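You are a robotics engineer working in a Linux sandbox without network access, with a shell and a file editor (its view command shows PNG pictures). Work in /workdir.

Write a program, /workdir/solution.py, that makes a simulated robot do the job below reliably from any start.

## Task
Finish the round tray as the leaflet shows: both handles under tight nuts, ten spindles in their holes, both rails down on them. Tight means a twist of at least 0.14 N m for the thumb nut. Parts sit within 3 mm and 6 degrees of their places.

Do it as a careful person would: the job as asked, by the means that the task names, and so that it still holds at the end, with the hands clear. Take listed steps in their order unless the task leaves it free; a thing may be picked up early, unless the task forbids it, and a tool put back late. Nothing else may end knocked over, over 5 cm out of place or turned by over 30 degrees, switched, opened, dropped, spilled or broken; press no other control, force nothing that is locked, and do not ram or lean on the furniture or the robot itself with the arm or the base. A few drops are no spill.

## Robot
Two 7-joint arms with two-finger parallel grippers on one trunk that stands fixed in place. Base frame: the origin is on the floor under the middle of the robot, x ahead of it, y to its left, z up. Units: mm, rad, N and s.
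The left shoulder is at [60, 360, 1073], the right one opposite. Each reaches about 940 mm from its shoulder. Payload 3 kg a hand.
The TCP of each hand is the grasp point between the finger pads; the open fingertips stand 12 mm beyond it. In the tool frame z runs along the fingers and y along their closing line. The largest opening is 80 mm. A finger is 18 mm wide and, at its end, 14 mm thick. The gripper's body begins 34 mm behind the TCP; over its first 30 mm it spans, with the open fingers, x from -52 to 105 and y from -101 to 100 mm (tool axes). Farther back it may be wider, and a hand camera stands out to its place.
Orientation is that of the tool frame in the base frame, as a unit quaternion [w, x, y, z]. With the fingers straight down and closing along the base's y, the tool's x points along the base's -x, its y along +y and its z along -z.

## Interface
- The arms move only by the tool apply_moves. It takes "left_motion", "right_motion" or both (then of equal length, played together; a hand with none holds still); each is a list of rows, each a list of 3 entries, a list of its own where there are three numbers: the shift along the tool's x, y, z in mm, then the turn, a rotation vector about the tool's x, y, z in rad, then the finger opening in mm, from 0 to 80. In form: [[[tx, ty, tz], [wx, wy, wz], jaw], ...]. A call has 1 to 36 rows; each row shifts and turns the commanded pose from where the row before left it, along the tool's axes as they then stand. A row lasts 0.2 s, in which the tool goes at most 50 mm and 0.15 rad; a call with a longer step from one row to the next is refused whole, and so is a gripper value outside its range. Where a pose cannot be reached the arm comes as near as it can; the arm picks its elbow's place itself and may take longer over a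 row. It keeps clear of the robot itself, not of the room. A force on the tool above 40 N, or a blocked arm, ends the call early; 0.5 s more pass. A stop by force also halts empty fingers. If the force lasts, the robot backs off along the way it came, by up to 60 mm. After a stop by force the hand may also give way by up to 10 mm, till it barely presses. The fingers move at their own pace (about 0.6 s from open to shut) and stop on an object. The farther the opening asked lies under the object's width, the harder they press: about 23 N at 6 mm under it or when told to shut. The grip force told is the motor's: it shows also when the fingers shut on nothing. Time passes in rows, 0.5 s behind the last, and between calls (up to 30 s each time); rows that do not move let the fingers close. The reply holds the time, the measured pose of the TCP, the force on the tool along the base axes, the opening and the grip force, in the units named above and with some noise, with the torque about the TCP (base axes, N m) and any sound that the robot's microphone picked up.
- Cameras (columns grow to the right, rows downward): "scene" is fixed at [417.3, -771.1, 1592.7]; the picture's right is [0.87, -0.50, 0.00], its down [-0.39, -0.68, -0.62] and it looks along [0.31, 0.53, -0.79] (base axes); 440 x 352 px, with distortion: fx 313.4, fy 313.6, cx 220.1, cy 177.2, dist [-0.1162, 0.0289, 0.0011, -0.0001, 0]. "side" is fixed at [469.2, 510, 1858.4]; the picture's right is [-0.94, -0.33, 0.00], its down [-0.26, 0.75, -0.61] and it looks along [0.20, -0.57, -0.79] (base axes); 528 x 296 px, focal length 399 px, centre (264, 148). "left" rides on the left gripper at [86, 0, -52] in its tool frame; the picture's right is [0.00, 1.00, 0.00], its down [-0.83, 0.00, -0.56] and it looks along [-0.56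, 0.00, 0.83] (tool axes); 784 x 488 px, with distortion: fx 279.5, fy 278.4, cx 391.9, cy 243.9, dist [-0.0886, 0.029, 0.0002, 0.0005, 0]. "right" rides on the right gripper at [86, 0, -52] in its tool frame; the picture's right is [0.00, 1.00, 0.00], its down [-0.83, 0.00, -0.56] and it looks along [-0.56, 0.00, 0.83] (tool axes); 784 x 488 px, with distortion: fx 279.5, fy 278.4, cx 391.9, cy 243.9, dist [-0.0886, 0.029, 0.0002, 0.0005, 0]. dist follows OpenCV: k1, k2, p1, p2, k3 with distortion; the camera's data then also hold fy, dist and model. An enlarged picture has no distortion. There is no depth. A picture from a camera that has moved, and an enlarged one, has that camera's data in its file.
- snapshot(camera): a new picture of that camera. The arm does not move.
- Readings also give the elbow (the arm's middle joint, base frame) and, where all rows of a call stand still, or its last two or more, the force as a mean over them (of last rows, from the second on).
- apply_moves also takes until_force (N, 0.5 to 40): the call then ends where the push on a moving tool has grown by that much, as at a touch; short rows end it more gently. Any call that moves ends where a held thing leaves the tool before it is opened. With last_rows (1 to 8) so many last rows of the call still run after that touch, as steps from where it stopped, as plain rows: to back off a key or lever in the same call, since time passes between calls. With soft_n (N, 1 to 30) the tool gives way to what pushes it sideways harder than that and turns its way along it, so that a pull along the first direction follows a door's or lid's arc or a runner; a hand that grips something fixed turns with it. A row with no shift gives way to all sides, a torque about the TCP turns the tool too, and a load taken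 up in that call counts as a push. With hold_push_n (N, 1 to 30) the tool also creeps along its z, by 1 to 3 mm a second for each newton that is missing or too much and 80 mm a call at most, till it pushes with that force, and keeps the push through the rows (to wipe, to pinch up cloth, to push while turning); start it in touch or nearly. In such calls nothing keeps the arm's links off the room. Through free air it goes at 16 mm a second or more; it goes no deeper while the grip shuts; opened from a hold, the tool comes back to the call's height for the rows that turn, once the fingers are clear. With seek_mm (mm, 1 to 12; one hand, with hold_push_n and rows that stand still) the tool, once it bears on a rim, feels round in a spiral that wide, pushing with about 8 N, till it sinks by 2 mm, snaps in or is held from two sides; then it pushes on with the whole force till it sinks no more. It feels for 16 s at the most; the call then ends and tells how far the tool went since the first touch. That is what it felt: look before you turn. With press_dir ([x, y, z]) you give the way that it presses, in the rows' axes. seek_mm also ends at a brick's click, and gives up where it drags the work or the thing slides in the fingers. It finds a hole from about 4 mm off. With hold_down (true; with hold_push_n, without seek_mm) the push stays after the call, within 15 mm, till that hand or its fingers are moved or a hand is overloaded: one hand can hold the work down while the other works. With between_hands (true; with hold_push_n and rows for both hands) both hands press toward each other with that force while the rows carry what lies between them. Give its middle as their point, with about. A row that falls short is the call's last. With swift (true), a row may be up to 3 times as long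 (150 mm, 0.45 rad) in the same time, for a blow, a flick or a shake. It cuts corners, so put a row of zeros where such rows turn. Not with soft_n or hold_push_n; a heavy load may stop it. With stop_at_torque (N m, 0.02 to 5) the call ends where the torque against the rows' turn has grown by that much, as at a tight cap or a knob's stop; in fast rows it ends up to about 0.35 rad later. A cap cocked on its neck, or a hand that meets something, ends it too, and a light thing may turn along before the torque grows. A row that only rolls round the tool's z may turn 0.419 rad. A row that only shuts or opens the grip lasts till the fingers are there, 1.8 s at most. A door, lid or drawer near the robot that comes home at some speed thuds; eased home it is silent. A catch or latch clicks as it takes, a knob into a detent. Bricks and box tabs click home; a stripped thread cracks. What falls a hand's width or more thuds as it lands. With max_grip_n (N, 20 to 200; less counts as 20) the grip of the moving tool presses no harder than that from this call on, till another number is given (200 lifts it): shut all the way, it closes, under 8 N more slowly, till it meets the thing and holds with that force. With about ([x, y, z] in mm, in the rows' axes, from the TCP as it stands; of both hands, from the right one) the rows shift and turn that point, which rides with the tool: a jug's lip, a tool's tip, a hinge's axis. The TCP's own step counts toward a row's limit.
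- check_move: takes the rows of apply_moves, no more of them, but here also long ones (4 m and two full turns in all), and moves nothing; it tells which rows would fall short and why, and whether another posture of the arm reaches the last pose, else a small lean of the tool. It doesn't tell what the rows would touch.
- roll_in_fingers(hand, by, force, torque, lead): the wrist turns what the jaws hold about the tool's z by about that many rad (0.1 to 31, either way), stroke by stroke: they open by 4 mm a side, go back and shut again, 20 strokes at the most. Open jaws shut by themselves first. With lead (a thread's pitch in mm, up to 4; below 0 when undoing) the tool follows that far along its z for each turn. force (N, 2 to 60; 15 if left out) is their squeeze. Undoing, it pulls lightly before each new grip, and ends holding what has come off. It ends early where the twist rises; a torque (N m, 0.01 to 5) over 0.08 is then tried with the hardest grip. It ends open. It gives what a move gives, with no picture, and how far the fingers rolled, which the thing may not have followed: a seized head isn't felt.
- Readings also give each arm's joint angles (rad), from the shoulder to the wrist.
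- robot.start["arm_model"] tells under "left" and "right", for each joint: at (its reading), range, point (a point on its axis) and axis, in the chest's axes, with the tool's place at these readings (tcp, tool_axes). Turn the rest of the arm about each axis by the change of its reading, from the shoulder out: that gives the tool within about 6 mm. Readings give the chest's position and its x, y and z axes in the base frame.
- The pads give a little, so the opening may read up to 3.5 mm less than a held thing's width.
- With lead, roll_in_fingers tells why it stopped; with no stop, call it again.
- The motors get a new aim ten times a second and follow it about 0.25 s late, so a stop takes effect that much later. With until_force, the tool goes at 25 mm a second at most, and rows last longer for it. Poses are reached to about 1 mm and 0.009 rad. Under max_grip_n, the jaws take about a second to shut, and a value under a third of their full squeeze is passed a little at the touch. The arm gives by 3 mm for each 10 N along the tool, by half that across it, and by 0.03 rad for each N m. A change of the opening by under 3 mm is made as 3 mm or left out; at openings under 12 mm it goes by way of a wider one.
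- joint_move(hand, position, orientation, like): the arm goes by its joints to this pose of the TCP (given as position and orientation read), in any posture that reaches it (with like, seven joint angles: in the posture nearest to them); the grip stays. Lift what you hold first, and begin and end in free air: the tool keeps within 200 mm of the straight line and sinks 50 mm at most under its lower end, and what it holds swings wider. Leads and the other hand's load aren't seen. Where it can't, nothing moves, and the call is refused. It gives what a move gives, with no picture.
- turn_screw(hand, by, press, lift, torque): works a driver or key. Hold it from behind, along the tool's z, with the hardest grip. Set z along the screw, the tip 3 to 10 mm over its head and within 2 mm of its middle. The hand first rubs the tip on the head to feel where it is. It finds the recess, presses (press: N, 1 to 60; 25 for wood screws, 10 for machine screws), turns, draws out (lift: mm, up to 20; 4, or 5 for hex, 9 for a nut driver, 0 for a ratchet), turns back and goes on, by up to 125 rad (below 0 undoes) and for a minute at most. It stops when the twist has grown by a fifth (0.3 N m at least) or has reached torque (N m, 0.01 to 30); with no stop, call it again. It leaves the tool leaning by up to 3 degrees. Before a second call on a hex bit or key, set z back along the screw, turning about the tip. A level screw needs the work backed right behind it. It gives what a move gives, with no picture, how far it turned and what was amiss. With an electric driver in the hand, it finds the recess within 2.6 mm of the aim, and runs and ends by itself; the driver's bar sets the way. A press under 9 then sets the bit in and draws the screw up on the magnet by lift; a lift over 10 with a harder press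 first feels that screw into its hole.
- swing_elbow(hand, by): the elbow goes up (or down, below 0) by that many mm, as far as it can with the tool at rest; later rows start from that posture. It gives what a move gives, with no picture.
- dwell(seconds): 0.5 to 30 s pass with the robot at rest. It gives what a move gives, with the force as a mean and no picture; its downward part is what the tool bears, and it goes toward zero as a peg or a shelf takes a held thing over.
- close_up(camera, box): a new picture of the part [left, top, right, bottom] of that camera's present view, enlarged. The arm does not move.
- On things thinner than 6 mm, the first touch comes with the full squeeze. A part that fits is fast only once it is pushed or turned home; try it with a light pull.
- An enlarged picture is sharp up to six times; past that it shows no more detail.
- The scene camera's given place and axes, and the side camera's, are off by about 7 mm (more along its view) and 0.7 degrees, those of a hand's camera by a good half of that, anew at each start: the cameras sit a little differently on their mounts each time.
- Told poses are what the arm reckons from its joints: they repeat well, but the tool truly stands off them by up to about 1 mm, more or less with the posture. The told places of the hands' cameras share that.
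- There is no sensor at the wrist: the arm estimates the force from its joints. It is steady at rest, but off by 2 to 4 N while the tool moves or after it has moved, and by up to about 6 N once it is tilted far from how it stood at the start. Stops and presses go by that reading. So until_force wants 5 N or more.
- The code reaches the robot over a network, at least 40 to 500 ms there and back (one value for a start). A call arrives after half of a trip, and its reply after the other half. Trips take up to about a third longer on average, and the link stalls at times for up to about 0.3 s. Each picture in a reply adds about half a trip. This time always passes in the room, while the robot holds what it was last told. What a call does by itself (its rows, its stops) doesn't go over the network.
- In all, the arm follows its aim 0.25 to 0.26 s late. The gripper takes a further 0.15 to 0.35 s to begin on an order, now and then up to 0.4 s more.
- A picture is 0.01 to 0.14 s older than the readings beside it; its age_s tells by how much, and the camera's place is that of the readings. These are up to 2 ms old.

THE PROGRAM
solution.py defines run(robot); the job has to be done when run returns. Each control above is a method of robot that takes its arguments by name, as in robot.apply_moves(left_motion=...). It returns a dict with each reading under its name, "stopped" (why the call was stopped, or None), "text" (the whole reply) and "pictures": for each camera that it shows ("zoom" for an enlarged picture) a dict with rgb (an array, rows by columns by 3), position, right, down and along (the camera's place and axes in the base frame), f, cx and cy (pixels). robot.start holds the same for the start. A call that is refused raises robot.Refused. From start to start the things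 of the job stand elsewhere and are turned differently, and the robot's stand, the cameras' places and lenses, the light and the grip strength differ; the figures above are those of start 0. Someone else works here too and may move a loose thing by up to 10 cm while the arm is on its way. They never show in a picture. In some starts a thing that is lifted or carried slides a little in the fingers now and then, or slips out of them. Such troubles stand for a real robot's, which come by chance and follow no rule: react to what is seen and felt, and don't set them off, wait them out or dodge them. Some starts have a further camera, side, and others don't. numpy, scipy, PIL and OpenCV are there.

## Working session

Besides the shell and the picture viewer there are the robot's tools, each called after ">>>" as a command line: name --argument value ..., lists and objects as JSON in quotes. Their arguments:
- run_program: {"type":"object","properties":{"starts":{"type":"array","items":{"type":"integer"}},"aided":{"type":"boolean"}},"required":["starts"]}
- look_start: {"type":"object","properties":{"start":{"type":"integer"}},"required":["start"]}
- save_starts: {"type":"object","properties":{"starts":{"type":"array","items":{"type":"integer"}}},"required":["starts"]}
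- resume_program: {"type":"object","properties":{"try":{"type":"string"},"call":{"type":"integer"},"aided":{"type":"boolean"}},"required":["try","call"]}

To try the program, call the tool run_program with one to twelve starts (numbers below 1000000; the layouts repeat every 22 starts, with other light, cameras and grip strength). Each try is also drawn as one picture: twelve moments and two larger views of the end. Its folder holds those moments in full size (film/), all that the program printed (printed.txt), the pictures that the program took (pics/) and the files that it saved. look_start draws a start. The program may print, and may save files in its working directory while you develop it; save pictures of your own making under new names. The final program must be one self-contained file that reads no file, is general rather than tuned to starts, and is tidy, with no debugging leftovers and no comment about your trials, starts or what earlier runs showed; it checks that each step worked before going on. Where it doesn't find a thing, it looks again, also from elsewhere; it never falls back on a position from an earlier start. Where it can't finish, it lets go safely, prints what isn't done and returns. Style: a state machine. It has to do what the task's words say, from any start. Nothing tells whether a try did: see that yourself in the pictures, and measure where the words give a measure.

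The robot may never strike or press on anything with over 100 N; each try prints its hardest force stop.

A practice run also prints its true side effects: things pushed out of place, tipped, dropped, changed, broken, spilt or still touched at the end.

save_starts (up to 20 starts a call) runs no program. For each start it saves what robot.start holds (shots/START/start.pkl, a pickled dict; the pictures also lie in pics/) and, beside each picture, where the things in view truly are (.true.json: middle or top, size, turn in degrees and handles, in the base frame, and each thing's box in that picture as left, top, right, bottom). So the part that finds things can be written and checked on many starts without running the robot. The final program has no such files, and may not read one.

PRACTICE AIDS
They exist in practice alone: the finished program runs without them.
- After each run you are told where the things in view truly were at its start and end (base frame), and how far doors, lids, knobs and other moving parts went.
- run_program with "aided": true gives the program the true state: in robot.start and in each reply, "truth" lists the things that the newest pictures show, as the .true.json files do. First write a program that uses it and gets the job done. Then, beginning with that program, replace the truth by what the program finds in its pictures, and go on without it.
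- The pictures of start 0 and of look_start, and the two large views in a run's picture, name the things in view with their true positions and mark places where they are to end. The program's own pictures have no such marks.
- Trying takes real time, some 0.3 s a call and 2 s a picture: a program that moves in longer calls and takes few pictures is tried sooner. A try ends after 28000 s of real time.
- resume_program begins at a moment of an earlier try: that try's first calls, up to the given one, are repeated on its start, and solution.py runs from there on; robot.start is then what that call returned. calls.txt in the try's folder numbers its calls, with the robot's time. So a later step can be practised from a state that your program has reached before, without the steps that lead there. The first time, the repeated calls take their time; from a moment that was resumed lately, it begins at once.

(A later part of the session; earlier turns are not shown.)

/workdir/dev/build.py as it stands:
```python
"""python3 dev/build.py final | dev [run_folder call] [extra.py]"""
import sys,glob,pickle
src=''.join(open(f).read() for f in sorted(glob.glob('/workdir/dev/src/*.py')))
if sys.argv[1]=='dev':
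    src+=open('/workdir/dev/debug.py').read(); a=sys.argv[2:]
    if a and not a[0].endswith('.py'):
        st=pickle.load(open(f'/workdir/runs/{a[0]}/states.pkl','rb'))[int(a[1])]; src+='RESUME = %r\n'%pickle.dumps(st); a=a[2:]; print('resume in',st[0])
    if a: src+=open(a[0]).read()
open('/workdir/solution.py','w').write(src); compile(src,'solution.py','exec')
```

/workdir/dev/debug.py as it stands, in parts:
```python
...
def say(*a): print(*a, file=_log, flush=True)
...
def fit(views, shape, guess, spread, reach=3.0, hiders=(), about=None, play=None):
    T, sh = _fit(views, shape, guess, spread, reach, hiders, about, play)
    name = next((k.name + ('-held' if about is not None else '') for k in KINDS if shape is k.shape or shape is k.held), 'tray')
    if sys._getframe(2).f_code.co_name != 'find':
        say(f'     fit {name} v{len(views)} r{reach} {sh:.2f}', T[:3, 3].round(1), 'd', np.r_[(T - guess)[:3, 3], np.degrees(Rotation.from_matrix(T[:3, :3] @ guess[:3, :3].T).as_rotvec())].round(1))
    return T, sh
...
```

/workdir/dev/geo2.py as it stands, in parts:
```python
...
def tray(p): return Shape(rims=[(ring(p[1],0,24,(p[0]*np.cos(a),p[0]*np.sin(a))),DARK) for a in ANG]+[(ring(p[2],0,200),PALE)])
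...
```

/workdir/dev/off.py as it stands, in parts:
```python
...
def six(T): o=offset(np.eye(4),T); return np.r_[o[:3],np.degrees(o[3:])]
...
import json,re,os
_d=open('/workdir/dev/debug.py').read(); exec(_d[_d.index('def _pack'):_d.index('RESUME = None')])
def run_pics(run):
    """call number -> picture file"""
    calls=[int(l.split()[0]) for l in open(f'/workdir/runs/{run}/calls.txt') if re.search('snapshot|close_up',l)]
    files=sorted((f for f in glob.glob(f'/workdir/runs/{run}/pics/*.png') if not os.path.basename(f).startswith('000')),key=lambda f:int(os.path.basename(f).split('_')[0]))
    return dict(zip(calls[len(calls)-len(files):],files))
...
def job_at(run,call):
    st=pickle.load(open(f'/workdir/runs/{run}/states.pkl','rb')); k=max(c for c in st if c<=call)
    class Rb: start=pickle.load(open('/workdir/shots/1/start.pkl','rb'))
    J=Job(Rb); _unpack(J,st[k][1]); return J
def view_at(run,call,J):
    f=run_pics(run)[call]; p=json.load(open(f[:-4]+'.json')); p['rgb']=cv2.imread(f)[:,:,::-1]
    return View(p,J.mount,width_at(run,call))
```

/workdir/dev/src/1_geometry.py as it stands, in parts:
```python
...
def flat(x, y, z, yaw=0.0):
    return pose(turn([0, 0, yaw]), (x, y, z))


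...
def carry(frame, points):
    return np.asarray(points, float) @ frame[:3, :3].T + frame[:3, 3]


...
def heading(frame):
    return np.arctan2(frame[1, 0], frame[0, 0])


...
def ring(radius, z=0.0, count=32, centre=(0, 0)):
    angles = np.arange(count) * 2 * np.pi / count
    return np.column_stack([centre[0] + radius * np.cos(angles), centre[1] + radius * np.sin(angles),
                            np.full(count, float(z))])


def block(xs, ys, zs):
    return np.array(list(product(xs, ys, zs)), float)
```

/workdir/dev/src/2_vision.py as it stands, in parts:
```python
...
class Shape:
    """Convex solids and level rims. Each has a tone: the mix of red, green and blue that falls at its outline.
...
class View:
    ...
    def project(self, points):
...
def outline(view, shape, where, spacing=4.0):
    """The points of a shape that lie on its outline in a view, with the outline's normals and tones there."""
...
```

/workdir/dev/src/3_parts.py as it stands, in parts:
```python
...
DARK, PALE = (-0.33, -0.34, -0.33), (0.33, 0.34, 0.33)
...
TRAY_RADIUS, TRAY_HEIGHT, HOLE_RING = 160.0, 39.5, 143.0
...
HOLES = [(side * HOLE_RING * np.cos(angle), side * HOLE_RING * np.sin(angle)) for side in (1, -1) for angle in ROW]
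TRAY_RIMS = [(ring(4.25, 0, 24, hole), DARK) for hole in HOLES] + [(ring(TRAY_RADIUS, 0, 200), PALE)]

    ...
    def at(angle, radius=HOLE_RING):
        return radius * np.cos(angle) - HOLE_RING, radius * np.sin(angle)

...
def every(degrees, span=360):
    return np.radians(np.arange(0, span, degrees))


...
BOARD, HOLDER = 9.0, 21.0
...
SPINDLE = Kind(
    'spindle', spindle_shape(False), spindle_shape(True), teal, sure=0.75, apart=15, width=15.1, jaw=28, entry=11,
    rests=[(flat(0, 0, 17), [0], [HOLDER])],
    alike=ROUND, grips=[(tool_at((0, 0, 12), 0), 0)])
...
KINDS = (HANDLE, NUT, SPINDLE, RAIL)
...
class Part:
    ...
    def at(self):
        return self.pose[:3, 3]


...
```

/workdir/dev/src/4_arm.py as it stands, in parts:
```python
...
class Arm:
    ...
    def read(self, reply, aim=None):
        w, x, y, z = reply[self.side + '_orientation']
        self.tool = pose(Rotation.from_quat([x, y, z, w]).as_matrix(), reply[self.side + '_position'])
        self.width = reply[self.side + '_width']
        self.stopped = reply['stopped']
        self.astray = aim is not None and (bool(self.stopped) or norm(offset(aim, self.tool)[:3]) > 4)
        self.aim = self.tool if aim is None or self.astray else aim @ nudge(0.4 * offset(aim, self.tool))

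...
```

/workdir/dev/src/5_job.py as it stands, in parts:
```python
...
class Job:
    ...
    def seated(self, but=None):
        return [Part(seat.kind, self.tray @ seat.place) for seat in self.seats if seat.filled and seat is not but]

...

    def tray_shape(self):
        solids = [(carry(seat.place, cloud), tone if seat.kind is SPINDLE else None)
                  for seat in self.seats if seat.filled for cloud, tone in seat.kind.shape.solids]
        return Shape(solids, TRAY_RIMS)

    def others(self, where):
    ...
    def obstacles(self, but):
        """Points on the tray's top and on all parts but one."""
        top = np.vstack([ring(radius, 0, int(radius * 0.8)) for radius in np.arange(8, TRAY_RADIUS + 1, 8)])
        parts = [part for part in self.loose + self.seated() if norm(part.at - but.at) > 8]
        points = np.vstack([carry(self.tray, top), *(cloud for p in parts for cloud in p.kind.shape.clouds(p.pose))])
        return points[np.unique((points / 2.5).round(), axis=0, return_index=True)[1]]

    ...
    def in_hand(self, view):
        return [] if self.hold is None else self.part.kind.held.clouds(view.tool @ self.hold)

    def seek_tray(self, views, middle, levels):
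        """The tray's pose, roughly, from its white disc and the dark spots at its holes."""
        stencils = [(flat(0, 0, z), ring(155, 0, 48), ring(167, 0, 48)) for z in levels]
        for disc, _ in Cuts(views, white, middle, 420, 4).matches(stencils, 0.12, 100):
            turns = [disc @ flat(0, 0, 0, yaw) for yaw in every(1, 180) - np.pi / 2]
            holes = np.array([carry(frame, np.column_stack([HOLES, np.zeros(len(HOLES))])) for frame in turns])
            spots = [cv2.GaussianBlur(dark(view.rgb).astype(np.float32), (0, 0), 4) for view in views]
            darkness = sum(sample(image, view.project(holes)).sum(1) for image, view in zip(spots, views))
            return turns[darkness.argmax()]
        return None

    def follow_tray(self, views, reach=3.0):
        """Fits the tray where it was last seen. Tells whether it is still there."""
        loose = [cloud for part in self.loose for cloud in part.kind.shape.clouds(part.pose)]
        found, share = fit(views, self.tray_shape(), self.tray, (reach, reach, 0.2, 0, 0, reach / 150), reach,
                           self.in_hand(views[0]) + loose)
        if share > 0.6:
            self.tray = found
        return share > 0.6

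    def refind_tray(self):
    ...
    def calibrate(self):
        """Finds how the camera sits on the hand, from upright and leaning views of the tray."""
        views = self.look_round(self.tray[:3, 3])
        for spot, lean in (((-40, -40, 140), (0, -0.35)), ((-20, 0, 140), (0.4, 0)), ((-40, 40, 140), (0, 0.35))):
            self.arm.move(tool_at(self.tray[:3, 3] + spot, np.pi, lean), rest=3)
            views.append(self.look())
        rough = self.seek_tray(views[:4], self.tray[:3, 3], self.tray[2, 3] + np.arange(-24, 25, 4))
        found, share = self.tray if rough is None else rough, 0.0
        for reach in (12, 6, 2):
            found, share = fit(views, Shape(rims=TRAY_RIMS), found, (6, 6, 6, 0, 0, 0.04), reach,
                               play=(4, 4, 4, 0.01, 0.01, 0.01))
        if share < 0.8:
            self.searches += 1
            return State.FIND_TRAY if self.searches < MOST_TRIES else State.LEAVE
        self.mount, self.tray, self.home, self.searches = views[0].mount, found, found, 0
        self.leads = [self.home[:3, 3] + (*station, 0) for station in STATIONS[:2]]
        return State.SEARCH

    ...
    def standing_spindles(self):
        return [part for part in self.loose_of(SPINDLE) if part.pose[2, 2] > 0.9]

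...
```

View /tmp/o.png

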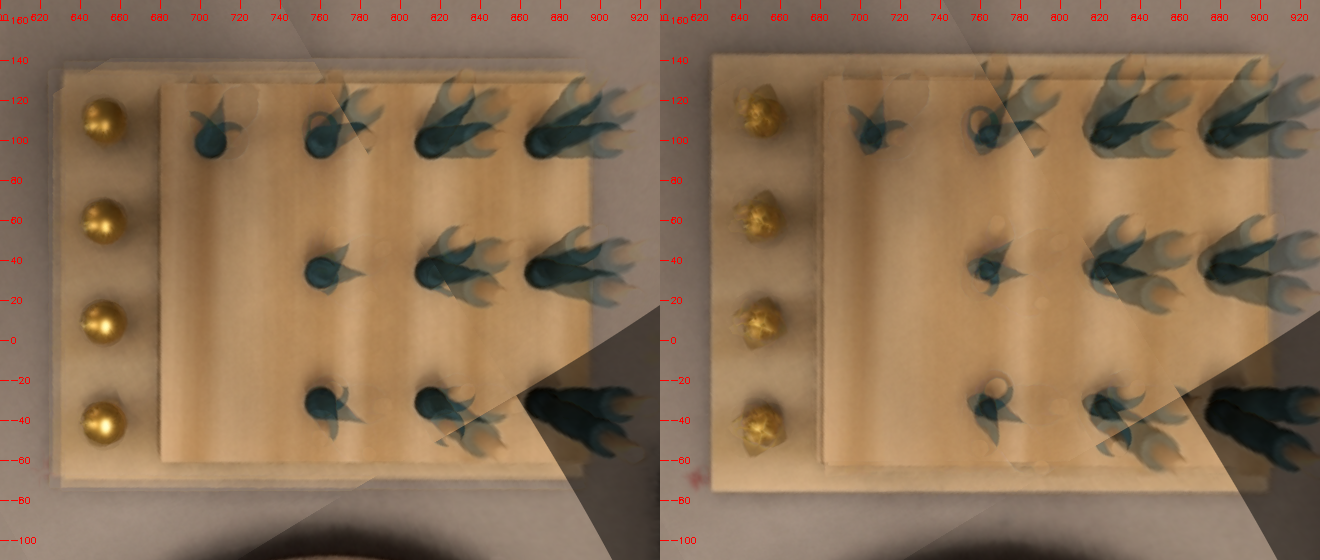

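```bash
cd /workdir && python3 - <<'EOF'
p='dev/src/5_job.py'; s=open(p).read()
def rep(a,b):
    global s
    assert s.count(a)==1,(s.count(a),a); s=s.replace(a,b)
rep('''    def tray_shape(self):
        solids = [(carry(seat.place, cloud), tone if seat.kind is SPINDLE else None)
                  for seat in self.seats if seat.filled for cloud, tone in seat.kind.shape.solids]
        return Shape(solids, TRAY_RIMS)
''','''    def tray_shape(self, rims, kinds):
        """The tray with all that is seated on it, of which only the given kinds count as its outline."""
        return Shape([(carry(seat.place, cloud), tone if seat.kind in kinds else None)
                      for seat in self.seats if seat.filled for cloud, tone in seat.kind.shape.solids], rims)
''')
rep('''        """Points on the tray's top and on all parts but one."""
        top = np.vstack([ring(radius, 0, int(radius * 0.8)) for radius in np.arange(8, TRAY_RADIUS + 1, 8)])
        parts = [part for part in self.loose + self.seated() if norm(part.at - but.at) > 8]
        points = np.vstack([carry(self.tray, top), *(cloud for p in parts for cloud in p.kind.shape.clouds(p.pose))])
        return''','''        """Points on the tray's top, on the plate in which the spindles stand, and on all parts but one."""
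        clouds = [carry(self.tray, ring(radius, 0, int(radius * 0.8))) for radius in np.arange(8, TRAY_RADIUS + 1, 8)]
        if len(self.standing_spindles()) > 2:
            middle, size, degrees = cv2.minAreaRect(np.float32([part.at[:2] for part in self.standing_spindles()]))
            plate = block(*(np.linspace(-1, 1, 40) * (length / 2 + 28) for length in size), [HOLDER])
            clouds.append(carry(flat(*middle, self.table, np.radians(degrees)), plate))
        for part in self.loose + self.seated():
            clouds += part.kind.shape.clouds(part.pose) if norm(part.at - but.at) > 8 else []
        points = np.vstack(clouds)
        return''')
rep('''from its white disc and the dark spots at its holes."""
''','''from its white disc and the dark of its holes and of what is seated on it."""
        marks = [(*hole, 0) for hole in HOLES] + [cloud.mean(0) for cloud, _ in self.tray_shape([], ()).solids]
''')
rep('''            turns = [disc @ flat(0, 0, 0, yaw) for yaw in every(1, 180) - np.pi / 2]
            holes = np.array([carry(frame, np.column_stack([HOLES, np.zeros(len(HOLES))])) for frame in turns])
''','''            turns = [disc @ flat(0, 0, 0, yaw) for yaw in every(1, 180) - np.pi / 2]
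            places = np.array([carry(frame, marks) for frame in turns])
''')
rep("view.project(holes))","view.project(places))")
rep('''        loose = [cloud for part in self.loose for cloud in part.kind.shape.clouds(part.pose)]
        found, share = fit(views, self.tray_shape(), self.tray, (reach, reach, 0.2, 0, 0, reach / 150), reach,
                           self.in_hand(views[0]) + loose)
        if share > 0.6:
            self.tray = found
        return share > 0.6
''','''        hiders = self.in_hand(views[0]) + [cloud for part in self.loose for cloud in part.kind.shape.clouds(part.pose)]
        guess = flat(*self.tray[:2, 3], self.home[2, 3], heading(self.tray))
        found, whole = fit(views, self.tray_shape(TRAY_HOLES + TRAY_EDGE, [SPINDLE]), guess,
                           (reach, reach, 1.2, 0, 0, reach / 150), reach, hiders)
        _, marks = fit(views, self.tray_shape(TRAY_HOLES, KINDS), found, np.zeros(6), 1.0, hiders)
        there = whole > 0.7 and marks > 0.55
        if there:
            self.tray = found
        return there
''')
rep("Shape(rims=TRAY_RIMS)","Shape(rims=TRAY_HOLES + TRAY_EDGE)")
open(p,'w').write(s)
p='dev/src/3_parts.py'; s=open(p).read()
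rep("TRAY_RIMS = [(ring(4.25, 0, 24, hole), DARK) for hole in HOLES] + [(ring(TRAY_RADIUS, 0, 200), PALE)]",
"TRAY_HOLES = [(ring(4.25, 0, 24, hole), DARK) for hole in HOLES]\nTRAY_EDGE = [(ring(TRAY_RADIUS, 0, 200), PALE)]")
open(p,'w').write(s)
p='dev/debug.py'; s=open(p).read()
rep("    if sys._getframe(2).f_code.co_name != 'find':","    if name == 'tray' and not np.any(spread): say(f'       marks {sh:.2f}')\n    elif sys._getframe(2).f_code.co_name != 'find':")
open(p,'w').write(s)
EOF
cat > /tmp/t7.py <<'EOF'
exec(open('/workdir/dev/off.py').read())
_fit=fit
def fit(*a,**k):
    r=_fit(*a,**k); print('%.2f'%r[1],end=' '); return r
run='024_start0'
for c in (46,48,54,59,71,73,78,83,93,109,111,116,121):
    J=job_at(run,c-1); v=view_at(run,c,J); print(c,J.follow_tray([v],4.0),six(J.tray))
J=job_at(run,130); V=[view_at(run,c,J) for c in (136,138,140,142)]
J.tray=J.seek_tray(V,J.tray[:3,3],[759]); print(six(J.tray)); print(J.follow_tray(V,7.0),six(J.tray))
J=job_at(run,145); print(J.follow_tray(V,3.0),six(J.tray))
EOF
python3 /tmp/t7.py
```

```text
1.00 1.00 46 True [ 757.61 -255.86  758.71    0.     -0.      3.17]
1.00 1.00 48 True [ 757.59 -255.79  758.59    0.     -0.      3.25]
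0.99 0.97 54 True [ 757.38 -255.89  758.76    0.     -0.      3.3 ]
0.99 1.00 59 True [ 757.68 -255.91  758.51    0.     -0.      3.19]
0.98 0.82 71 True [ 757.16 -255.97  759.7     0.     -0.      3.25]
0.97 0.99 73 True [ 757.05 -255.98  759.74    0.     -0.      3.11]
0.95 1.00 78 True [ 757.05 -255.92  759.75    0.     -0.      3.06]
0.96 1.00 83 True [ 757.09 -255.94  759.75    0.     -0.      3.07]
0.96 1.00 93 True [ 757.16 -255.86  759.7     0.     -0.      3.06]
0.99 0.88 109 True [ 757.11 -256.12  759.76    0.     -0.      3.21]
0.97 0.99 111 True [ 757.15 -255.75  759.87    0.     -0.      3.12]
0.93 1.00 116 True [ 757.02 -255.75  759.81    0.     -0.      3.13]
0.97 0.91 121 True [ 757.27 -255.88  759.86    0.     -0.      3.2 ]
[ 689.27 -255.88  759.      0.      0.     -1.  ]
1.00 0.82 True [ 687.26 -255.25  758.97    0.     -0.     -0.96]
0.71 0.27 False [ 687.28 -255.23  758.99   -0.     -0.     59.09]
```

```bash
cd /workdir && python3 dev/build.py dev
```

```text
(no output)
```

>>> run_program --starts '[0,2]'

```text
start 0: the program ran to its end; ended at 1404 s after 498 calls; force stops 0; side effects: none; picture: runs/025_start0/film.png
truly, at the start (base frame, mm): rose tray board middle [757.0, -256.0, 747.0], turned -87.0 degrees; spindle middle [872.0, 112.0, 758.0], turned -89.0 degrees; spindle middle [874.0, 47.0, 758.0], turned -89.0 degrees; spindle middle [875.0, -18.0, 758.0], turned -89.0 degrees; spindle middle [817.0, 111.0, 758.0], turned -89.0 degrees; spindle middle [819.0, 46.0, 758.0], turned -89.0 degrees; spindle middle [820.0, -19.0, 758.0], turned -89.0 degrees; spindle middle [762.0, 109.0, 758.0], turned -89.0 degrees; spindle middle [764.0, 44.0, 758.0], turned -89.0 degrees; spindle middle [765.0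, -21.0, 758.0], turned -89.0 degrees; spindle middle [707.0, 108.0, 758.0], turned -89.0 degrees; curved rail middle [760.0, -493.0, 736.0], turned 4.0 degrees; bow handle middle [767.0, -600.0, 748.0], turned -86.0 degrees; curved rail middle [764.0, -545.0, 736.0], turned 4.0 degrees; bow handle middle [770.0, -645.0, 748.0], turned -86.0 degrees; thumb nut middle [654.0, 117.0, 739.0], turned 1.0 degrees
truly, at the end (base frame, mm): rose tray board middle [672.0, -250.0, 747.0], turned -100.0 degrees; spindle middle [872.0, 112.0, 758.0], turned -89.0 degrees; spindle middle [874.0, 47.0, 758.0], turned -89.0 degrees; spindle middle [875.0, -18.0, 758.0], turned -89.0 degrees; spindle middle [817.0, 111.0, 758.0], turned -89.0 degrees; spindle middle [819.0, 46.0, 758.0], turned -89.0 degrees; spindle middle [820.0, -19.0, 758.0], turned -89.0 degrees; spindle middle [762.0, 109.0, 758.0], turned -89.0 degrees; spindle middle [764.0, 44.0, 758.0], turned -89.0 degrees; spindle middle [765.0, -21.0, 758.0], turned -89.0 degrees; spindle middle [707.0, 108.0, 758.0], turned -89.0 degrees; curved rail middle [760.0, -493.0, 736.0], turned 4.0 degrees; bow handle middle [651.0, -369.0, 779.0], turned -100.0 degrees; curved rail middle [764.0, -545.0, 736.0], turned 4.0 degrees; bow handle middle [693.0, -130.0, 779.0], turned 80.0 degrees; thumb nut middle [636.0, -119.0, 773.0], turned 163.0 degrees
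Not done: far right nut, far spindle 1, far spindle 2, far spindle 3, far spindle 4, far spindle 5, far rail, near spindle 1, near spindle 2, near spindle 3, near spindle 4, near spindle 5, near rail.

start 2: the program ran to its end; ended at 533 s after 230 calls; force stops 0; side effects: none; picture: runs/025_start2/film.png
truly, at the start (base frame, mm): rose tray board middle [752.0, -269.0, 747.0], turned -91.0 degrees; spindle middle [870.0, 105.0, 758.0], turned -92.0 degrees; spindle middle [867.0, 40.0, 758.0], turned -92.0 degrees; spindle middle [865.0, -25.0, 758.0], turned -92.0 degrees; spindle middle [815.0, 107.0, 758.0], turned -92.0 degrees; spindle middle [812.0, 42.0, 758.0], turned -92.0 degrees; spindle middle [810.0, -23.0, 758.0], turned -92.0 degrees; spindle middle [760.0, 110.0, 758.0], turned -92.0 degrees; spindle middle [757.0, 45.0, 758.0], turned -92.0 degrees; spindle middle [755.0, -20.0, 758.0], turned -92.0 degrees; spindle middle [705.0, 112.0, 758.0], turned -92.0 degrees; curved rail middle [720.0, -509.0, 736.0], turned -1.0 degrees; bow handle middle [719.0, -617.0, 748.0], turned -91.0 degrees; curved rail middle [719.0, -561.0, 736.0], turned -1.0 degrees; bow handle middle [718.0, -662.0, 748.0], turned -91.0 degrees; thumb nut middle [653.0, 124.0, 739.0], turned -2.0 degrees
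truly, at the end (base frame, mm): rose tray board middle [585.0, -196.0, 732.0], turned 172.0 degrees; spindle middle [870.0, 105.0, 758.0], turned -92.0 degrees; spindle middle [867.0, 40.0, 758.0], turned -92.0 degrees; spindle middle [865.0, -25.0, 758.0], turned -92.0 degrees; spindle middle [815.0, 107.0, 758.0], turned -92.0 degrees; spindle middle [812.0, 42.0, 758.0], turned -92.0 degrees; spindle middle [810.0, -23.0, 758.0], turned -92.0 degrees; spindle middle [760.0, 110.0, 758.0], turned -92.0 degrees; spindle middle [757.0, 45.0, 758.0], turned -92.0 degrees; spindle middle [755.0, -20.0, 758.0], turned -92.0 degrees; spindle middle [705.0, 112.0, 758.0], turned -92.0 degrees; curved rail middle [720.0, -509.0, 736.0], turned -1.0 degrees; bow handle middle [695.0, -213.0, 792.0], turned -7.0 degrees; curved rail middle [719.0, -561.0, 736.0], turned -1.0 degrees; bow handle middle [459.0, -180.0, 735.0], turned 172.0 degrees; thumb nut middle [704.0, -155.0, 788.0], turned -6.0 degrees
Not done: near left nut, far left nut, near right nut, far right nut, far spindle 1, far spindle 2, far spindle 3, far spindle 4, far spindle 5, far rail, near spindle 1, near spindle 2, near spindle 3, near spindle 4, near spindle 5, near rail.
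```

```bash
cd /workdir; cat > dev/lg.sh <<'EOF'
#!/bin/bash
# lg.sh run from to : the log between two call numbers
awk -v a=$2 -v b=$3 '/^ +#[0-9]+/{n=substr($1,2)+0} /^==/{n=$4+0} n>=a && n<=b' /workdir/runs/$1/debug.txt | grep -vE 'snapshot|close_up' | sed -E 's/ +/ /g; s/\[ /[/g; s/ \]/]/g; s/-0\. /0 /g; s/-0\.\]/0]/g; s/0\. /0 /g; s/0\.\]/0]/g; s/ q6 [0-9.]+//; s/apply //; s/stopped in row/row/; s/\(right hand\)//' | cut -c1-${4:-150}
EOF
chmod +x dev/lg.sh; for r in 025_start0 025_start2; do grep '^==' runs/$r/debug.txt | grep -v CHOOSE | awk '{printf "%s@%s ", $2,$4}'; echo; done
```

```text
PARK_LEFT@0 FIND_TRAY@1 CALIBRATE@5 SEARCH@19 PICK@35 PLACE@43 CHECK@56 PICK@59 PLACE@68 CHECK@78 SLIDE_TRAY@81 PICK@102 PLACE@110 CHECK@124 TIGHTEN@127 TIGHTEN@156 SLIDE_TRAY@175 TIGHTEN@196 TIGHTEN@211 PICK@225 PLACE@234 CHECK@248 TIGHTEN@251 TIGHTEN@280 TIGHTEN@299 PICK@314 PLACE@323 CHECK@337 TIGHTEN@340 TIGHTEN@370 PICK@382 SEARCH@389 PICK@398 SEARCH@404 PICK@413 SEARCH@419 PICK@428 SEARCH@434 PICK@443 PLACE@451 CHECK@463 TIGHTEN@466 LEAVE@496 
PARK_LEFT@0 FIND_TRAY@1 CALIBRATE@5 SEARCH@19 PICK@35 SEARCH@39 PICK@48 PLACE@56 CHECK@68 PICK@71 PLACE@80 CHECK@90 SLIDE_TRAY@93 PICK@114 PLACE@122 CHECK@134 TIGHTEN@137 TIGHTEN@164 TIGHTEN@183 TIGHTEN@197 TIGHTEN@216 LEAVE@228 
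```

View /workdir/runs/025_start2/film.png

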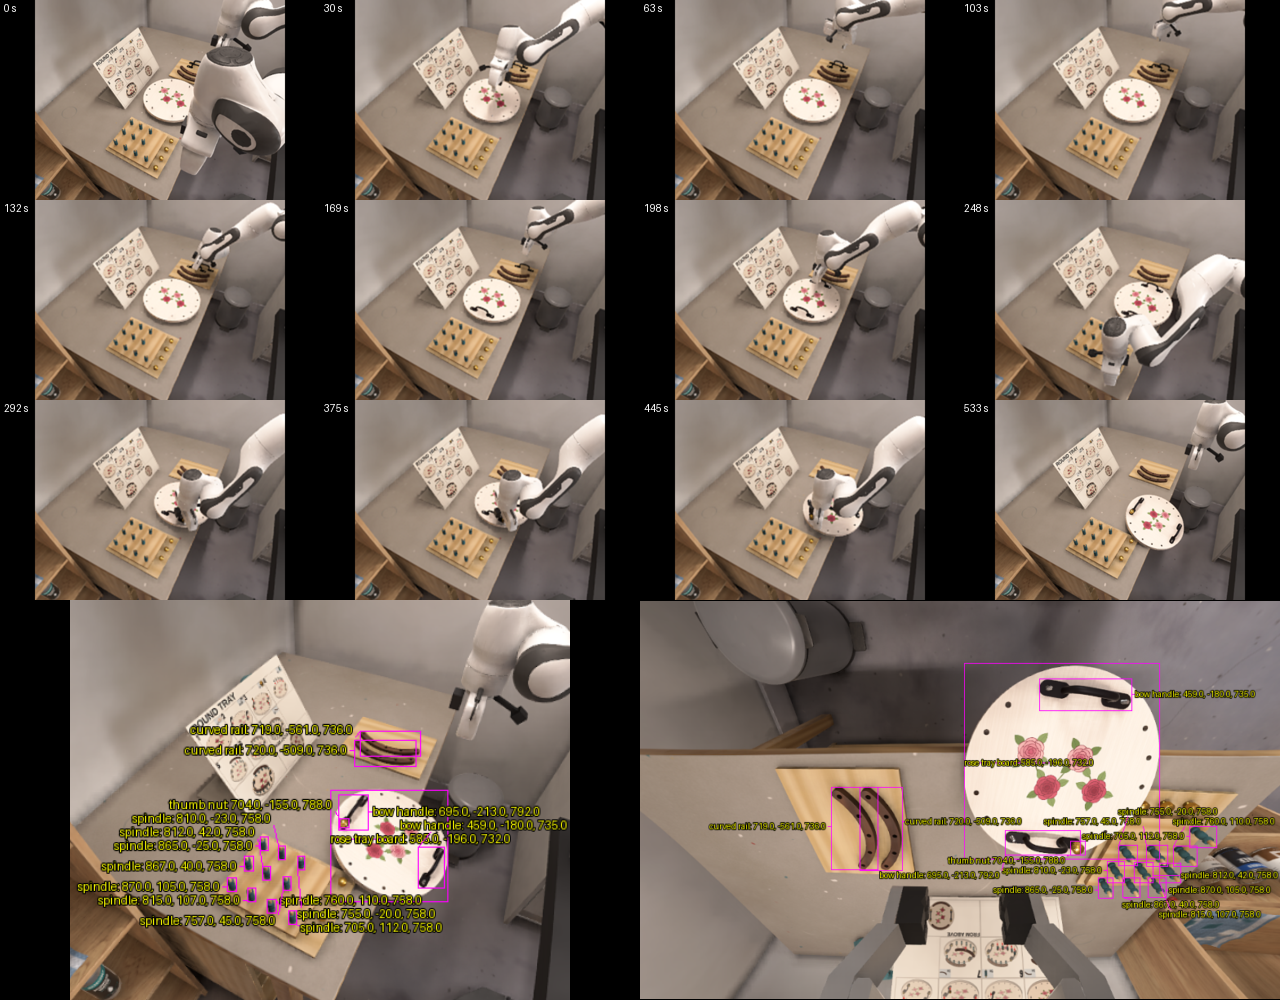

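```bash
cd /workdir && dev/lg.sh 025_start2 131 200 170 | grep -v marks
```

```text
 fit nut-held v2 r2.0 1.00 [631.7 -144.3 771.3] d [0 -0.1 0 0 -0.1 0]
 fit tray v1 r2.0 0.84 [683.1 -269.1 760.7] d [0 0 0.9 0 0 -0.1]
 #133 t273 n2 [632. -144.6 787.6] y0.21 [-0.02 -0.01] f [-2.1 1.3 1.7] w 18.6 
 #134 t274 n2 [632. -144.6 787.6] y0.21 [-0.02 -0.01] f [-2.1 1.3 2.1] w 30.6 
== CHECK call 134 t274 cpu36 near left nut try1
 #135 t275 n4 [631.8 -144.8 807.3] y0.21 [-0.02 -0.01] f [-2. 0.3 1.8] w 30.6 
 #136 t277 n5 [632. -144.8 832.5] y0.21 [-0.02 -0.01] f [-1.5 0.3 -0.2] w 30.6 
 fit tray v1 r3.0 0.98 [683.2 -269.1 760.7] d [0 0 0.9 0 0 0.1]
 fit nut v1 r4.0 1.00 [631.6 -144. 770.3] d [-0.2 0.2 -0.4 -0.4 -0.2 0]
== CHOOSE call 137 t277 cpu36 near left nut try1
== TIGHTEN call 137 t277 cpu36 near left nut try1
 #138 t279 n8 [631.4 -143.9 822.6] y0.73 [0 0] f [-0.6 0.1 0.8] w 30.6 
 fit tray v1 r3.0 0.97 [683.1 -269.3 760.4] d [0 -0.2 0.7 0 0 0.1]
 fit nut v2 r4.0 1.00 [631.2 -144.2 770.6] d [-0.4 0.2 0.1 0 0 0]
 #141 t282 n8 [631.7 -144.8 787.8] y0.73 [0 0] f [-0.6 0.5 1.4] w 26.6 
 #142 t292 n30 [631.6 -144. 788.1] y0.73 [0 -0.01] f [-1.6 1.7 1.2] w 26.8 
 #143 t293 n1 [631.7 -144.9 787.] y0.73 [0 -0.01] f [-2.3 1.6 0.1] w 26.8 
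 #144 t302 n30 [631.3 -144.4 787.1] y0.74 [0 0] f [-0.6 1.1 0.9] w 26.8 
 #145 t303 n1 [632.1 -144.5 785.6] y0.72 [0 0] f [-0.1 0.6 0.7] w 26.8 
 #146 t312 n30 [631.6 -144.6 786.] y0.72 [0 0] f [-0.7 2. -0.8] w 26.8 
 #147 t313 n1 [631.5 -144.6 784.7] y0.72 [0 0] f [-0.6 2. -0.7] w 26.8 
 #148 t323 n30 [631.6 -144.9 785.3] y0.73 [0 0] f [-1.5 1.4 0.2] w 26.8 
 #149 t324 n1 [632.2 -144.1 784.4] y0.72 [0 0.01] f [0.5 1.1 0.2] w 26.8 
 #150 t333 n30 [631.2 -144.2 784.2] y0.74 [0 0] f [-0.8 1.6 -0.1] w 26.8 
 #151 t334 n1 [631.5 -143.8 783.8] y0.73 [0 0] f [0.4 1.6 0.6] w 26.8 
 #152 t344 n30 [631.6 -144.3 784.1] y0.73 [0 0] f [-0.1 0.9 0.2] w 26.8 
 #153 t344 n1 [631.6 -144.6 783.2] y0.72 [0 0] f [0 -0.3 0.2] w 26.8 
 #154 t354 n30 [632.1 -144.2 783.2] y0.73 [0 -0.01] f [-2.6 1.5 0.9] w 26.8 
 #155 t355 n1 [631.5 -144.6 782.3] y0.72 [0 -0.01] f [-1.4 1.3 0.7] w 26.8 
 #156 t365 n30 [631.4 -145. 782.3] y0.73 [0 0] f [-1.3 1.3 0.8] w 26.8 
 #157 t366 n1 [631.4 -144.7 781.7] y0.72 [0 0] f [-1.1 1.3 0.5] w 26.8 
 #158 t375 n30 [632.1 -144.6 782.2] y0.74 [0 0] f [-1.9 0.5 0.8] w 26.6 
 #159 t376 n1 [630.5 -144.4 781.7] y0.72 [0 0] f [-0.4 0.9 0.5] w 26.6 
 #160 t384 n30 [631.5 -144.5 781.2] y-0.45 [0 0.01] f [-1.8 3.3 0.9] w 0.0 STOP row 25 : the held thing left the tool; the commanded pose is now the measured one 
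 #161 t386 n2 [631.4 -144.3 781.1] y-0.46 [0 0] f [-2. 2.9 0.8] w 31.0 
 #162 t387 n4 [631.3 -144.2 803.1] y-0.46 [0 0] f [-2.3 1.4 1.7] w 31.0 
 #163 t390 n13 [631.6 -144.2 822.8] y0.73 [0 0] f [-1.9 1.1 1.5] w 31.0 
 fit tray v1 r3.0 0.16 [683.8 -267. 759.8] d [0.7 2.2 0 0 0 0.4]
== CHOOSE call 164 t390 cpu37 near left nut try2
== TIGHTEN call 164 t390 cpu37 near left nut try2
 #165 t392 n4 [631.6 -144.1 822.8] y0.73 [0 0] f [-1.8 1. 1.5] w 31.0 
 fit tray v1 r3.0 0.18 [685. -266.6 760.4] d [1.8 2.6 0.6 0 0 0.5]
 #167 t394 n3 [631.7 -144.6 867.2] y0.73 [0 0] f [-1.3 1.1 0.7] w 31.0 
 #168 t398 n20 [682.7 -269.1 950.2] y-1.43 [0 0] f [-0.5 1.1 0.8] w 80.0 
 #170 t402 n16 [683.3 -269.4 951.] y0.14 [0 0] f [0.3 0.9 1.2] w 80.0 
 #172 t406 n16 [683.2 -269.1 950.6] y1.71 [-0.01 0] f [-1.2 2. -0.1] w 80.0 
 #174 t410 n16 [683.4 -269.3 950.7] y3.28 [0 0] f [-1.2 2.3 1.4] w 80.0 
 fit tray v4 r7.0 1.00 [645.2 -275.3 759.8] d [-1.9 -2. 0 0 0 0.4]
 fit tray v4 r3.0 1.00 [645.2 -275.3 759.8] d [0 0 0 0 0 0]
 #176 t413 n5 [645.2 -275.6 949.4] y3.28 [0 0] f [-2. 2.8 2.2] w 80.0 
 #178 t417 n16 [644.9 -275.2 949.7] y1.72 [0 0] f [-0.8 2.1 1.2] w 80.0 
 #180 t421 n16 [645.3 -275.7 949.6] y0.14 [0 0] f [0.3 0.9 1.1] w 80.0 
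 #182 t425 n16 [645.3 -274.8 950.2] y-1.43 [0 0] f [-0.6 0.8 1.4] w 80.0 
 fit nut v4 r4.0 0.98 [657.5 -140.6 763.6] d [0 0.2 -0.1 -0.3 0 0]
== CHOOSE call 183 t425 cpu39 near left nut try3
== TIGHTEN call 183 t425 cpu39 near left nut try3
 #184 t429 n16 [657.6 -140.9 866.9] y0.24 [0.01 0] f [-0.7 -0.4 0.9] w 31.0 
 #185 t432 n8 [657.6 -140.7 821.5] y0.25 [0.01 0] f [-1.7 0.2 1.] w 31.0 
 fit tray v1 r3.0 0.91 [645.3 -274.9 760.7] d [0.1 0.4 0.9 0 0 0]
 fit nut v2 r4.0 1.00 [657.3 -139.9 764.6] d [-0.2 0.5 0 0 0 0]
 #188 t435 n9 [657.5 -140.5 781.8] y0.25 [0 0] f [-3.4 1.5 0.2] w 27.0 
 #189 t445 n30 [657.4 -140.5 782.] y0.25 [0 0] f [-0.5 1.7 0.2] w 27.0 
 #190 t445 n1 [657.3 -140.4 782.1] y0.24 [0 0] f [-0.3 1.8 0.3] w 27.0 
 #191 t455 n30 [657.1 -140.2 781.6] y0.25 [-0.01 0] f [-0.9 4.4 0.6] w 27.0 
 #192 t456 n2 [657.3 -139.9 781.6] y0.16 [0 0] f [-1.3 1.4 0] w 27.0 
 #193 t460 roll_ n0 [657.3 -139.9 781.5] y0.16 [0 0] f [-1.4 1.4 0] w 0.0 STOP the jaws are shut, and hold nothing ['fingers rolled: 0.0', 'strokes: 0', 'stopped: the jaw
 #194 t461 n2 [657.2 -139.9 781.5] y0.16 [0 0] f [-1.4 1.4 0] w 31.0 
 #195 t462 n4 [656.9 -140.1 803.6] y0.16 [0 0] f [-1.8 1.6 -0.6] w 31.0 
 #196 t464 n5 [657.6 -141.3 823.] y0.25 [0 0] f [-1. 0.8 0.5] w 31.0 
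 fit tray v1 r3.0 0.10 [643.4 -275.9 759.2] d [-1.9 -1. -0.6 0 0 0.1]
== CHOOSE call 197 t464 cpu39 near left nut try4
== TIGHTEN call 197 t464 cpu39 near left nut try4
 #198 t466 n4 [658.5 -140.8 822.9] y0.25 [0 0] f [-0.9 1.2 0.1] w 31.0 
 fit tray v1 r3.0 0.08 [643.4 -275.2 759.2] d [-1.9 -0.3 -0.5 0 0 -0.2]
 #200 t468 n3 [657.9 -140 867.7] y0.25 [0 0] f [-1.1 0.8 0.2] w 31.0 
```

```bash
cd /workdir && dev/lg.sh 025_start0 127 175 230 | grep -v marks;  dev/lg.sh 025_start0 196 225 230 | grep -v marks
```

```text
 fit tray v1 r3.0 1.00 [685.3 -255.1 759.4] d [0 -0.3 0.2 0 0 0.1]
 fit nut v1 r4.0 0.96 [628.7 -132.4 769.1] d [-0.1 0 -0.3 -0.1 -0.1 0]
== CHOOSE call 127 t266 cpu23 near left nut try1
== TIGHTEN call 127 t266 cpu23 near left nut try1
 #128 t269 n8 [628.8 -132.2 821.7] y0.77 [0 0] f [0.5 -0.1 1.1] w 31.1 
 fit tray v1 r3.0 0.98 [685.2 -254.9 759.9] d [-0.1 0.2 0.7 0 0 0.1]
 fit nut v2 r4.0 0.96 [628.2 -132.1 770] d [-0.3 0.2 0.2 0 0 0]
 #131 t272 n7 [628.9 -132.7 787.7] y0.77 [0 0] f [-0.4 -1. 0.2] w 27.2 
 #132 t282 n30 [629.1 -132.4 787.5] y0.78 [0 0] f [0.3 -0.5 1.] w 27.2 
 #133 t283 n1 [628.2 -132.2 786.2] y0.77 [0 0] f [-0.3 -1.6 0.9] w 27.2 
 #134 t293 n30 [628.1 -133. 785.8] y0.77 [0 0] f [0.2 -0.5 2.3] w 27.2 
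 #135 t294 n1 [628.3 -132.6 785.8] y0.77 [0 0.01] f [0 0.1 1.3] w 27.2 
 #136 t304 n30 [628.4 -132.6 785.3] y0.78 [0.01 0] f [0.6 -0.5 1.4] w 27.2 
 #137 t305 n1 [628.6 -132.5 784.7] y0.77 [-0.01 0] f [-0.1 0.6 2.] w 27.2 
 #138 t315 n30 [627.9 -131.5 784.5] y0.77 [0 -0.01] f [0.7 0.5 1.1] w 27.0 
 #139 t316 n1 [628.2 -132. 783.7] y0.76 [0 0] f [0.3 -0.2 1.9] w 27.0 
 #140 t325 n30 [628.9 -132.2 784.6] y0.78 [0 0] f [1. -0.5 0.7] w 27.2 
 #141 t326 n1 [628.8 -132.6 783.3] y0.76 [0 0] f [0.1 0.2 0.7] w 27.2 
 #142 t336 n30 [628.7 -132.3 783.7] y0.77 [0 0] f [0.4 -0.5 1.3] w 26.8 
 #143 t337 n1 [629. -132.3 782.6] y0.76 [0 0] f [0.7 -0.8 1.3] w 26.8 
 #144 t347 n30 [628.2 -131.7 782.7] y0.77 [0 0] f [0.2 -0.3 1.6] w 26.8 
 #145 t348 n1 [628.2 -131.9 781.5] y0.76 [0 0] f [0.5 -0.1 1.4] w 26.8 
 #146 t358 n30 [629. -132.5 781.7] y0.77 [0 0] f [-0.5 -0.6 -0.4] w 26.8 
 #147 t358 n1 [628.6 -132.3 780.5] y0.76 [0 0] f [0.4 -1.3 0.8] w 26.8 
 #148 t368 n30 [629. -133.1 781.5] y0.77 [0 0] f [-0.1 -2.4 1.7] w 27.9 
 #149 t369 n1 [628.9 -132.9 781.4] y0.77 [0 0] f [0.2 -1.9 2.8] w 27.9 
 #150 t379 n30 [628.5 -132.6 780.7] y0.78 [0 0] f [0 -0.9 1.8] w 27.0 
 #151 t380 n2 [627.8 -131.7 780.4] y0.69 [0 0] f [0.6 -1.4 0.8] w 27.0 
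 #152 t383 roll_ n0 [627.9 -131.8 780.6] y0.69 [0 0] f [0.6 -1.4 0.6] w 0.0 STOP the jaws are shut, and hold nothing ['fingers rolled: 0.0', 'strokes: 0', 'stopped: the jaws are shut, and hold nothing']
 #153 t385 n2 [627.9 -131.8 780.6] y0.69 [0 0] f [0.5 -1.4 0.7] w 31.0 
 #154 t387 n4 [627.6 -132. 802.2] y0.69 [0 0] f [0.4 -0.9 -0.5] w 31.0 
 #155 t389 n5 [628.7 -132.2 822.1] y0.77 [0 0] f [-1. -1.8 0.6] w 31.0 
 fit tray v1 r3.0 0.03 [684.2 -255.1 758.9] d [-1. -0.2 -0.3 0 0 0]
== CHOOSE call 156 t389 cpu24 near left nut try2
== TIGHTEN call 156 t389 cpu24 near left nut try2
 #157 t391 n4 [628.7 -132.2 822.1] y0.77 [0 0] f [-1. -1.7 0.7] w 31.0 
 fit tray v1 r3.0 0.01 [684.7 -255.4 759.] d [-0.5 -0.5 -0.2 0 0 0]
 #159 t393 n3 [628.3 -132.7 867.3] y0.77 [0 0] f [0.4 -0.1 0.7] w 31.0 
 #160 t398 n20 [685.4 -255.3 950] y-1.40 [0 0.01] f [0.4 -0.6 1.4] w 79.6 
 #162 t402 n16 [685.5 -254.9 949.6] y0.17 [0 0] f [0.3 -1.1 1.8] w 79.6 
 #164 t406 n16 [685.5 -255.2 949.9] y1.73 [0 0.01] f [-0.4 -0.8 1.9] w 79.6 
 #166 t411 n16 [685.1 -255.1 949.7] y3.31 [0 0] f [0.9 -0.2 2.] w 79.6 
 fit tray v4 r7.0 0.98 [695.5 -243.3 759.2] d [-1.7 -0.4 0 0 0 -0.2]
 fit tray v4 r3.0 0.99 [695.5 -243.3 759.2] d [0 0 0 0 0 0]
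 #168 t414 n4 [695.3 -243.5 949.2] y3.32 [0 0] f [-0.3 -0.7 0.7] w 79.6 
 #170 t419 n16 [695.4 -242.6 949.1] y1.75 [0 -0.01] f [-0.2 -1.4 0.2] w 79.6 
 #172 t423 n16 [695.4 -243.6 949.3] y0.18 [0 0] f [0 -0.9 1.6] w 79.6 
 #174 t428 n16 [695.6 -243.4 949.1] y-1.39 [0 0] f [0.8 0 1.8] w 79.6 
 fit nut v4 r4.0 0.94 [662. -112.2 762.9] d [-0.3 0.2 -0.2 -0.3 -0.2 0]
== CHOOSE call 175 t428 cpu26 near left nut try3
== SLIDE_TRAY call 175 t428 cpu26 near left nut try3
 fit tray v4 r7.0 1.00 [675.9 -243.8 759.2] d [1.4 -0.8 0.1 0 0 0.4]
 fit tray v4 r3.0 1.00 [675.9 -243.8 759.2] d [0 0 0.1 0 0 0]
== CHOOSE call 196 t470 cpu28 near left nut try3
== TIGHTEN call 196 t470 cpu28 near left nut try3
 #197 t477 n19 [637. -115. 866.1] y0.62 [0 0] f [0.8 -1.6 1.9] w 31.0 
 #198 t480 n8 [636.4 -114.5 821.6] y0.63 [0 0] f [0.5 -0.5 1.3] w 31.0 
 fit tray v1 r3.0 0.96 [675.5 -244.2 759.5] d [-0.4 -0.5 0.3 0 0 0]
 fit nut v2 r4.0 0.96 [636. -114.7 763.7] d [-0.2 0.3 0.3 0 0 0]
 #201 t484 n9 [636.7 -115.4 780.6] y0.63 [0 0] f [-0.1 -0.4 2.2] w 27.0 
 #202 t494 n30 [637.1 -115.2 780.4] y0.63 [0 0] f [-0.4 -1.1 1.7] w 27.4 
 #203 t495 n1 [636.1 -114.4 780.3] y0.63 [0 0] f [0.1 -0.6 2.2] w 27.4 
 #204 t505 n30 [635.6 -114.7 780] y0.63 [0 0] f [0.7 -0.9 2.3] w 26.6 
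 #205 t506 n2 [635.9 -115. 780.2] y0.55 [0 0] f [0.7 -1.6 1.3] w 26.6 
 #206 t522 roll_ n0 [636.2 -114.9 780.5] y-0.70 [0 0] f [0.5 -0.6 2.1] w 31.0 ['fingers rolled: 1.204', 'strokes: 2']
 #207 t523 n2 [636.2 -114.9 780.5] y-0.70 [0 0] f [0.5 -0.8 2.] w 31.0 
 #208 t525 n4 [636.4 -114.9 801.8] y-0.70 [0 0] f [0.6 -1.3 0.6] w 31.0 
 #209 t528 n14 [636.1 -115.1 821.3] y0.63 [0 0] f [0.2 -0.2 1.8] w 31.0 
 fit tray v1 r3.0 0.97 [674.7 -243.8 759.6] d [-0.7 0.4 0.4 0 0 0]
 fit nut v2 r4.0 0.96 [635.3 -114.2 763.7] d [-0.3 0.3 0.3 0 0 0]
== CHOOSE call 211 t528 cpu29 near left nut try4
== TIGHTEN call 211 t528 cpu29 near left nut try4
 #212 t531 n4 [635.4 -114.5 821.4] y0.63 [0 0] f [0.6 -1. 1.2] w 31.0 
 fit tray v1 r3.0 0.97 [674.7 -244. 759.3] d [0 -0.2 0.2 0 0 0]
 fit nut v2 r4.0 0.97 [635.3 -114.5 763.5] d [-0.2 0.3 0 0 0 0]
 #215 t535 n9 [635.1 -114.8 780.3] y0.63 [0 0] f [0.8 -1.4 1.6] w 26.8 
 #216 t544 n30 [635.2 -114.9 780.8] y0.64 [0 0] f [0.7 -1.8 1.9] w 27.5 
 #217 t545 n1 [635. -114.8 780.8] y0.63 [0 0] f [0.4 -0.7 1.8] w 27.5 
 #218 t555 n30 [635.8 -113.5 780.9] y0.63 [0 0] f [0 -0.8 1.5] w 26.6 
 #219 t556 n2 [636.1 -115.2 780.1] y0.54 [0 0] f [0 -1.5 2.4] w 26.6 
 #220 t570 roll_ n0 [636.2 -115. 780] y0.10 [0 0] f [-0.5 0.4 1.5] w 31.0 STOP the twist at the wrist rose to the torque asked for ['fingers rolled: 0.384', 'strokes: 2', 'stopped: the twist at the wrist rose to the torque asked f
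 #221 t571 n2 [636.2 -115. 780] y0.10 [0 0] f [-0.4 0.3 1.5] w 31.0 
 #222 t572 n4 [636.1 -115. 801.7] y0.10 [0 0] f [0.4 -0.4 1.3] w 31.0 
 #223 t575 n8 [636. -114.9 821.3] y0.63 [0 0] f [1. -1.4 0.7] w 31.0 
 fit tray v1 r3.0 0.96 [674.7 -244.3 759.8] d [0 -0.3 0.7 0 0 0]
 fit nut v2 r4.0 0.96 [635.4 -114.7 764.] d [-0.3 0.3 0.3 0 0 0]
== CHOOSE call 225 t575 cpu30 near left nut try5
== PICK call 225 t575 cpu30 far left nut try0
```

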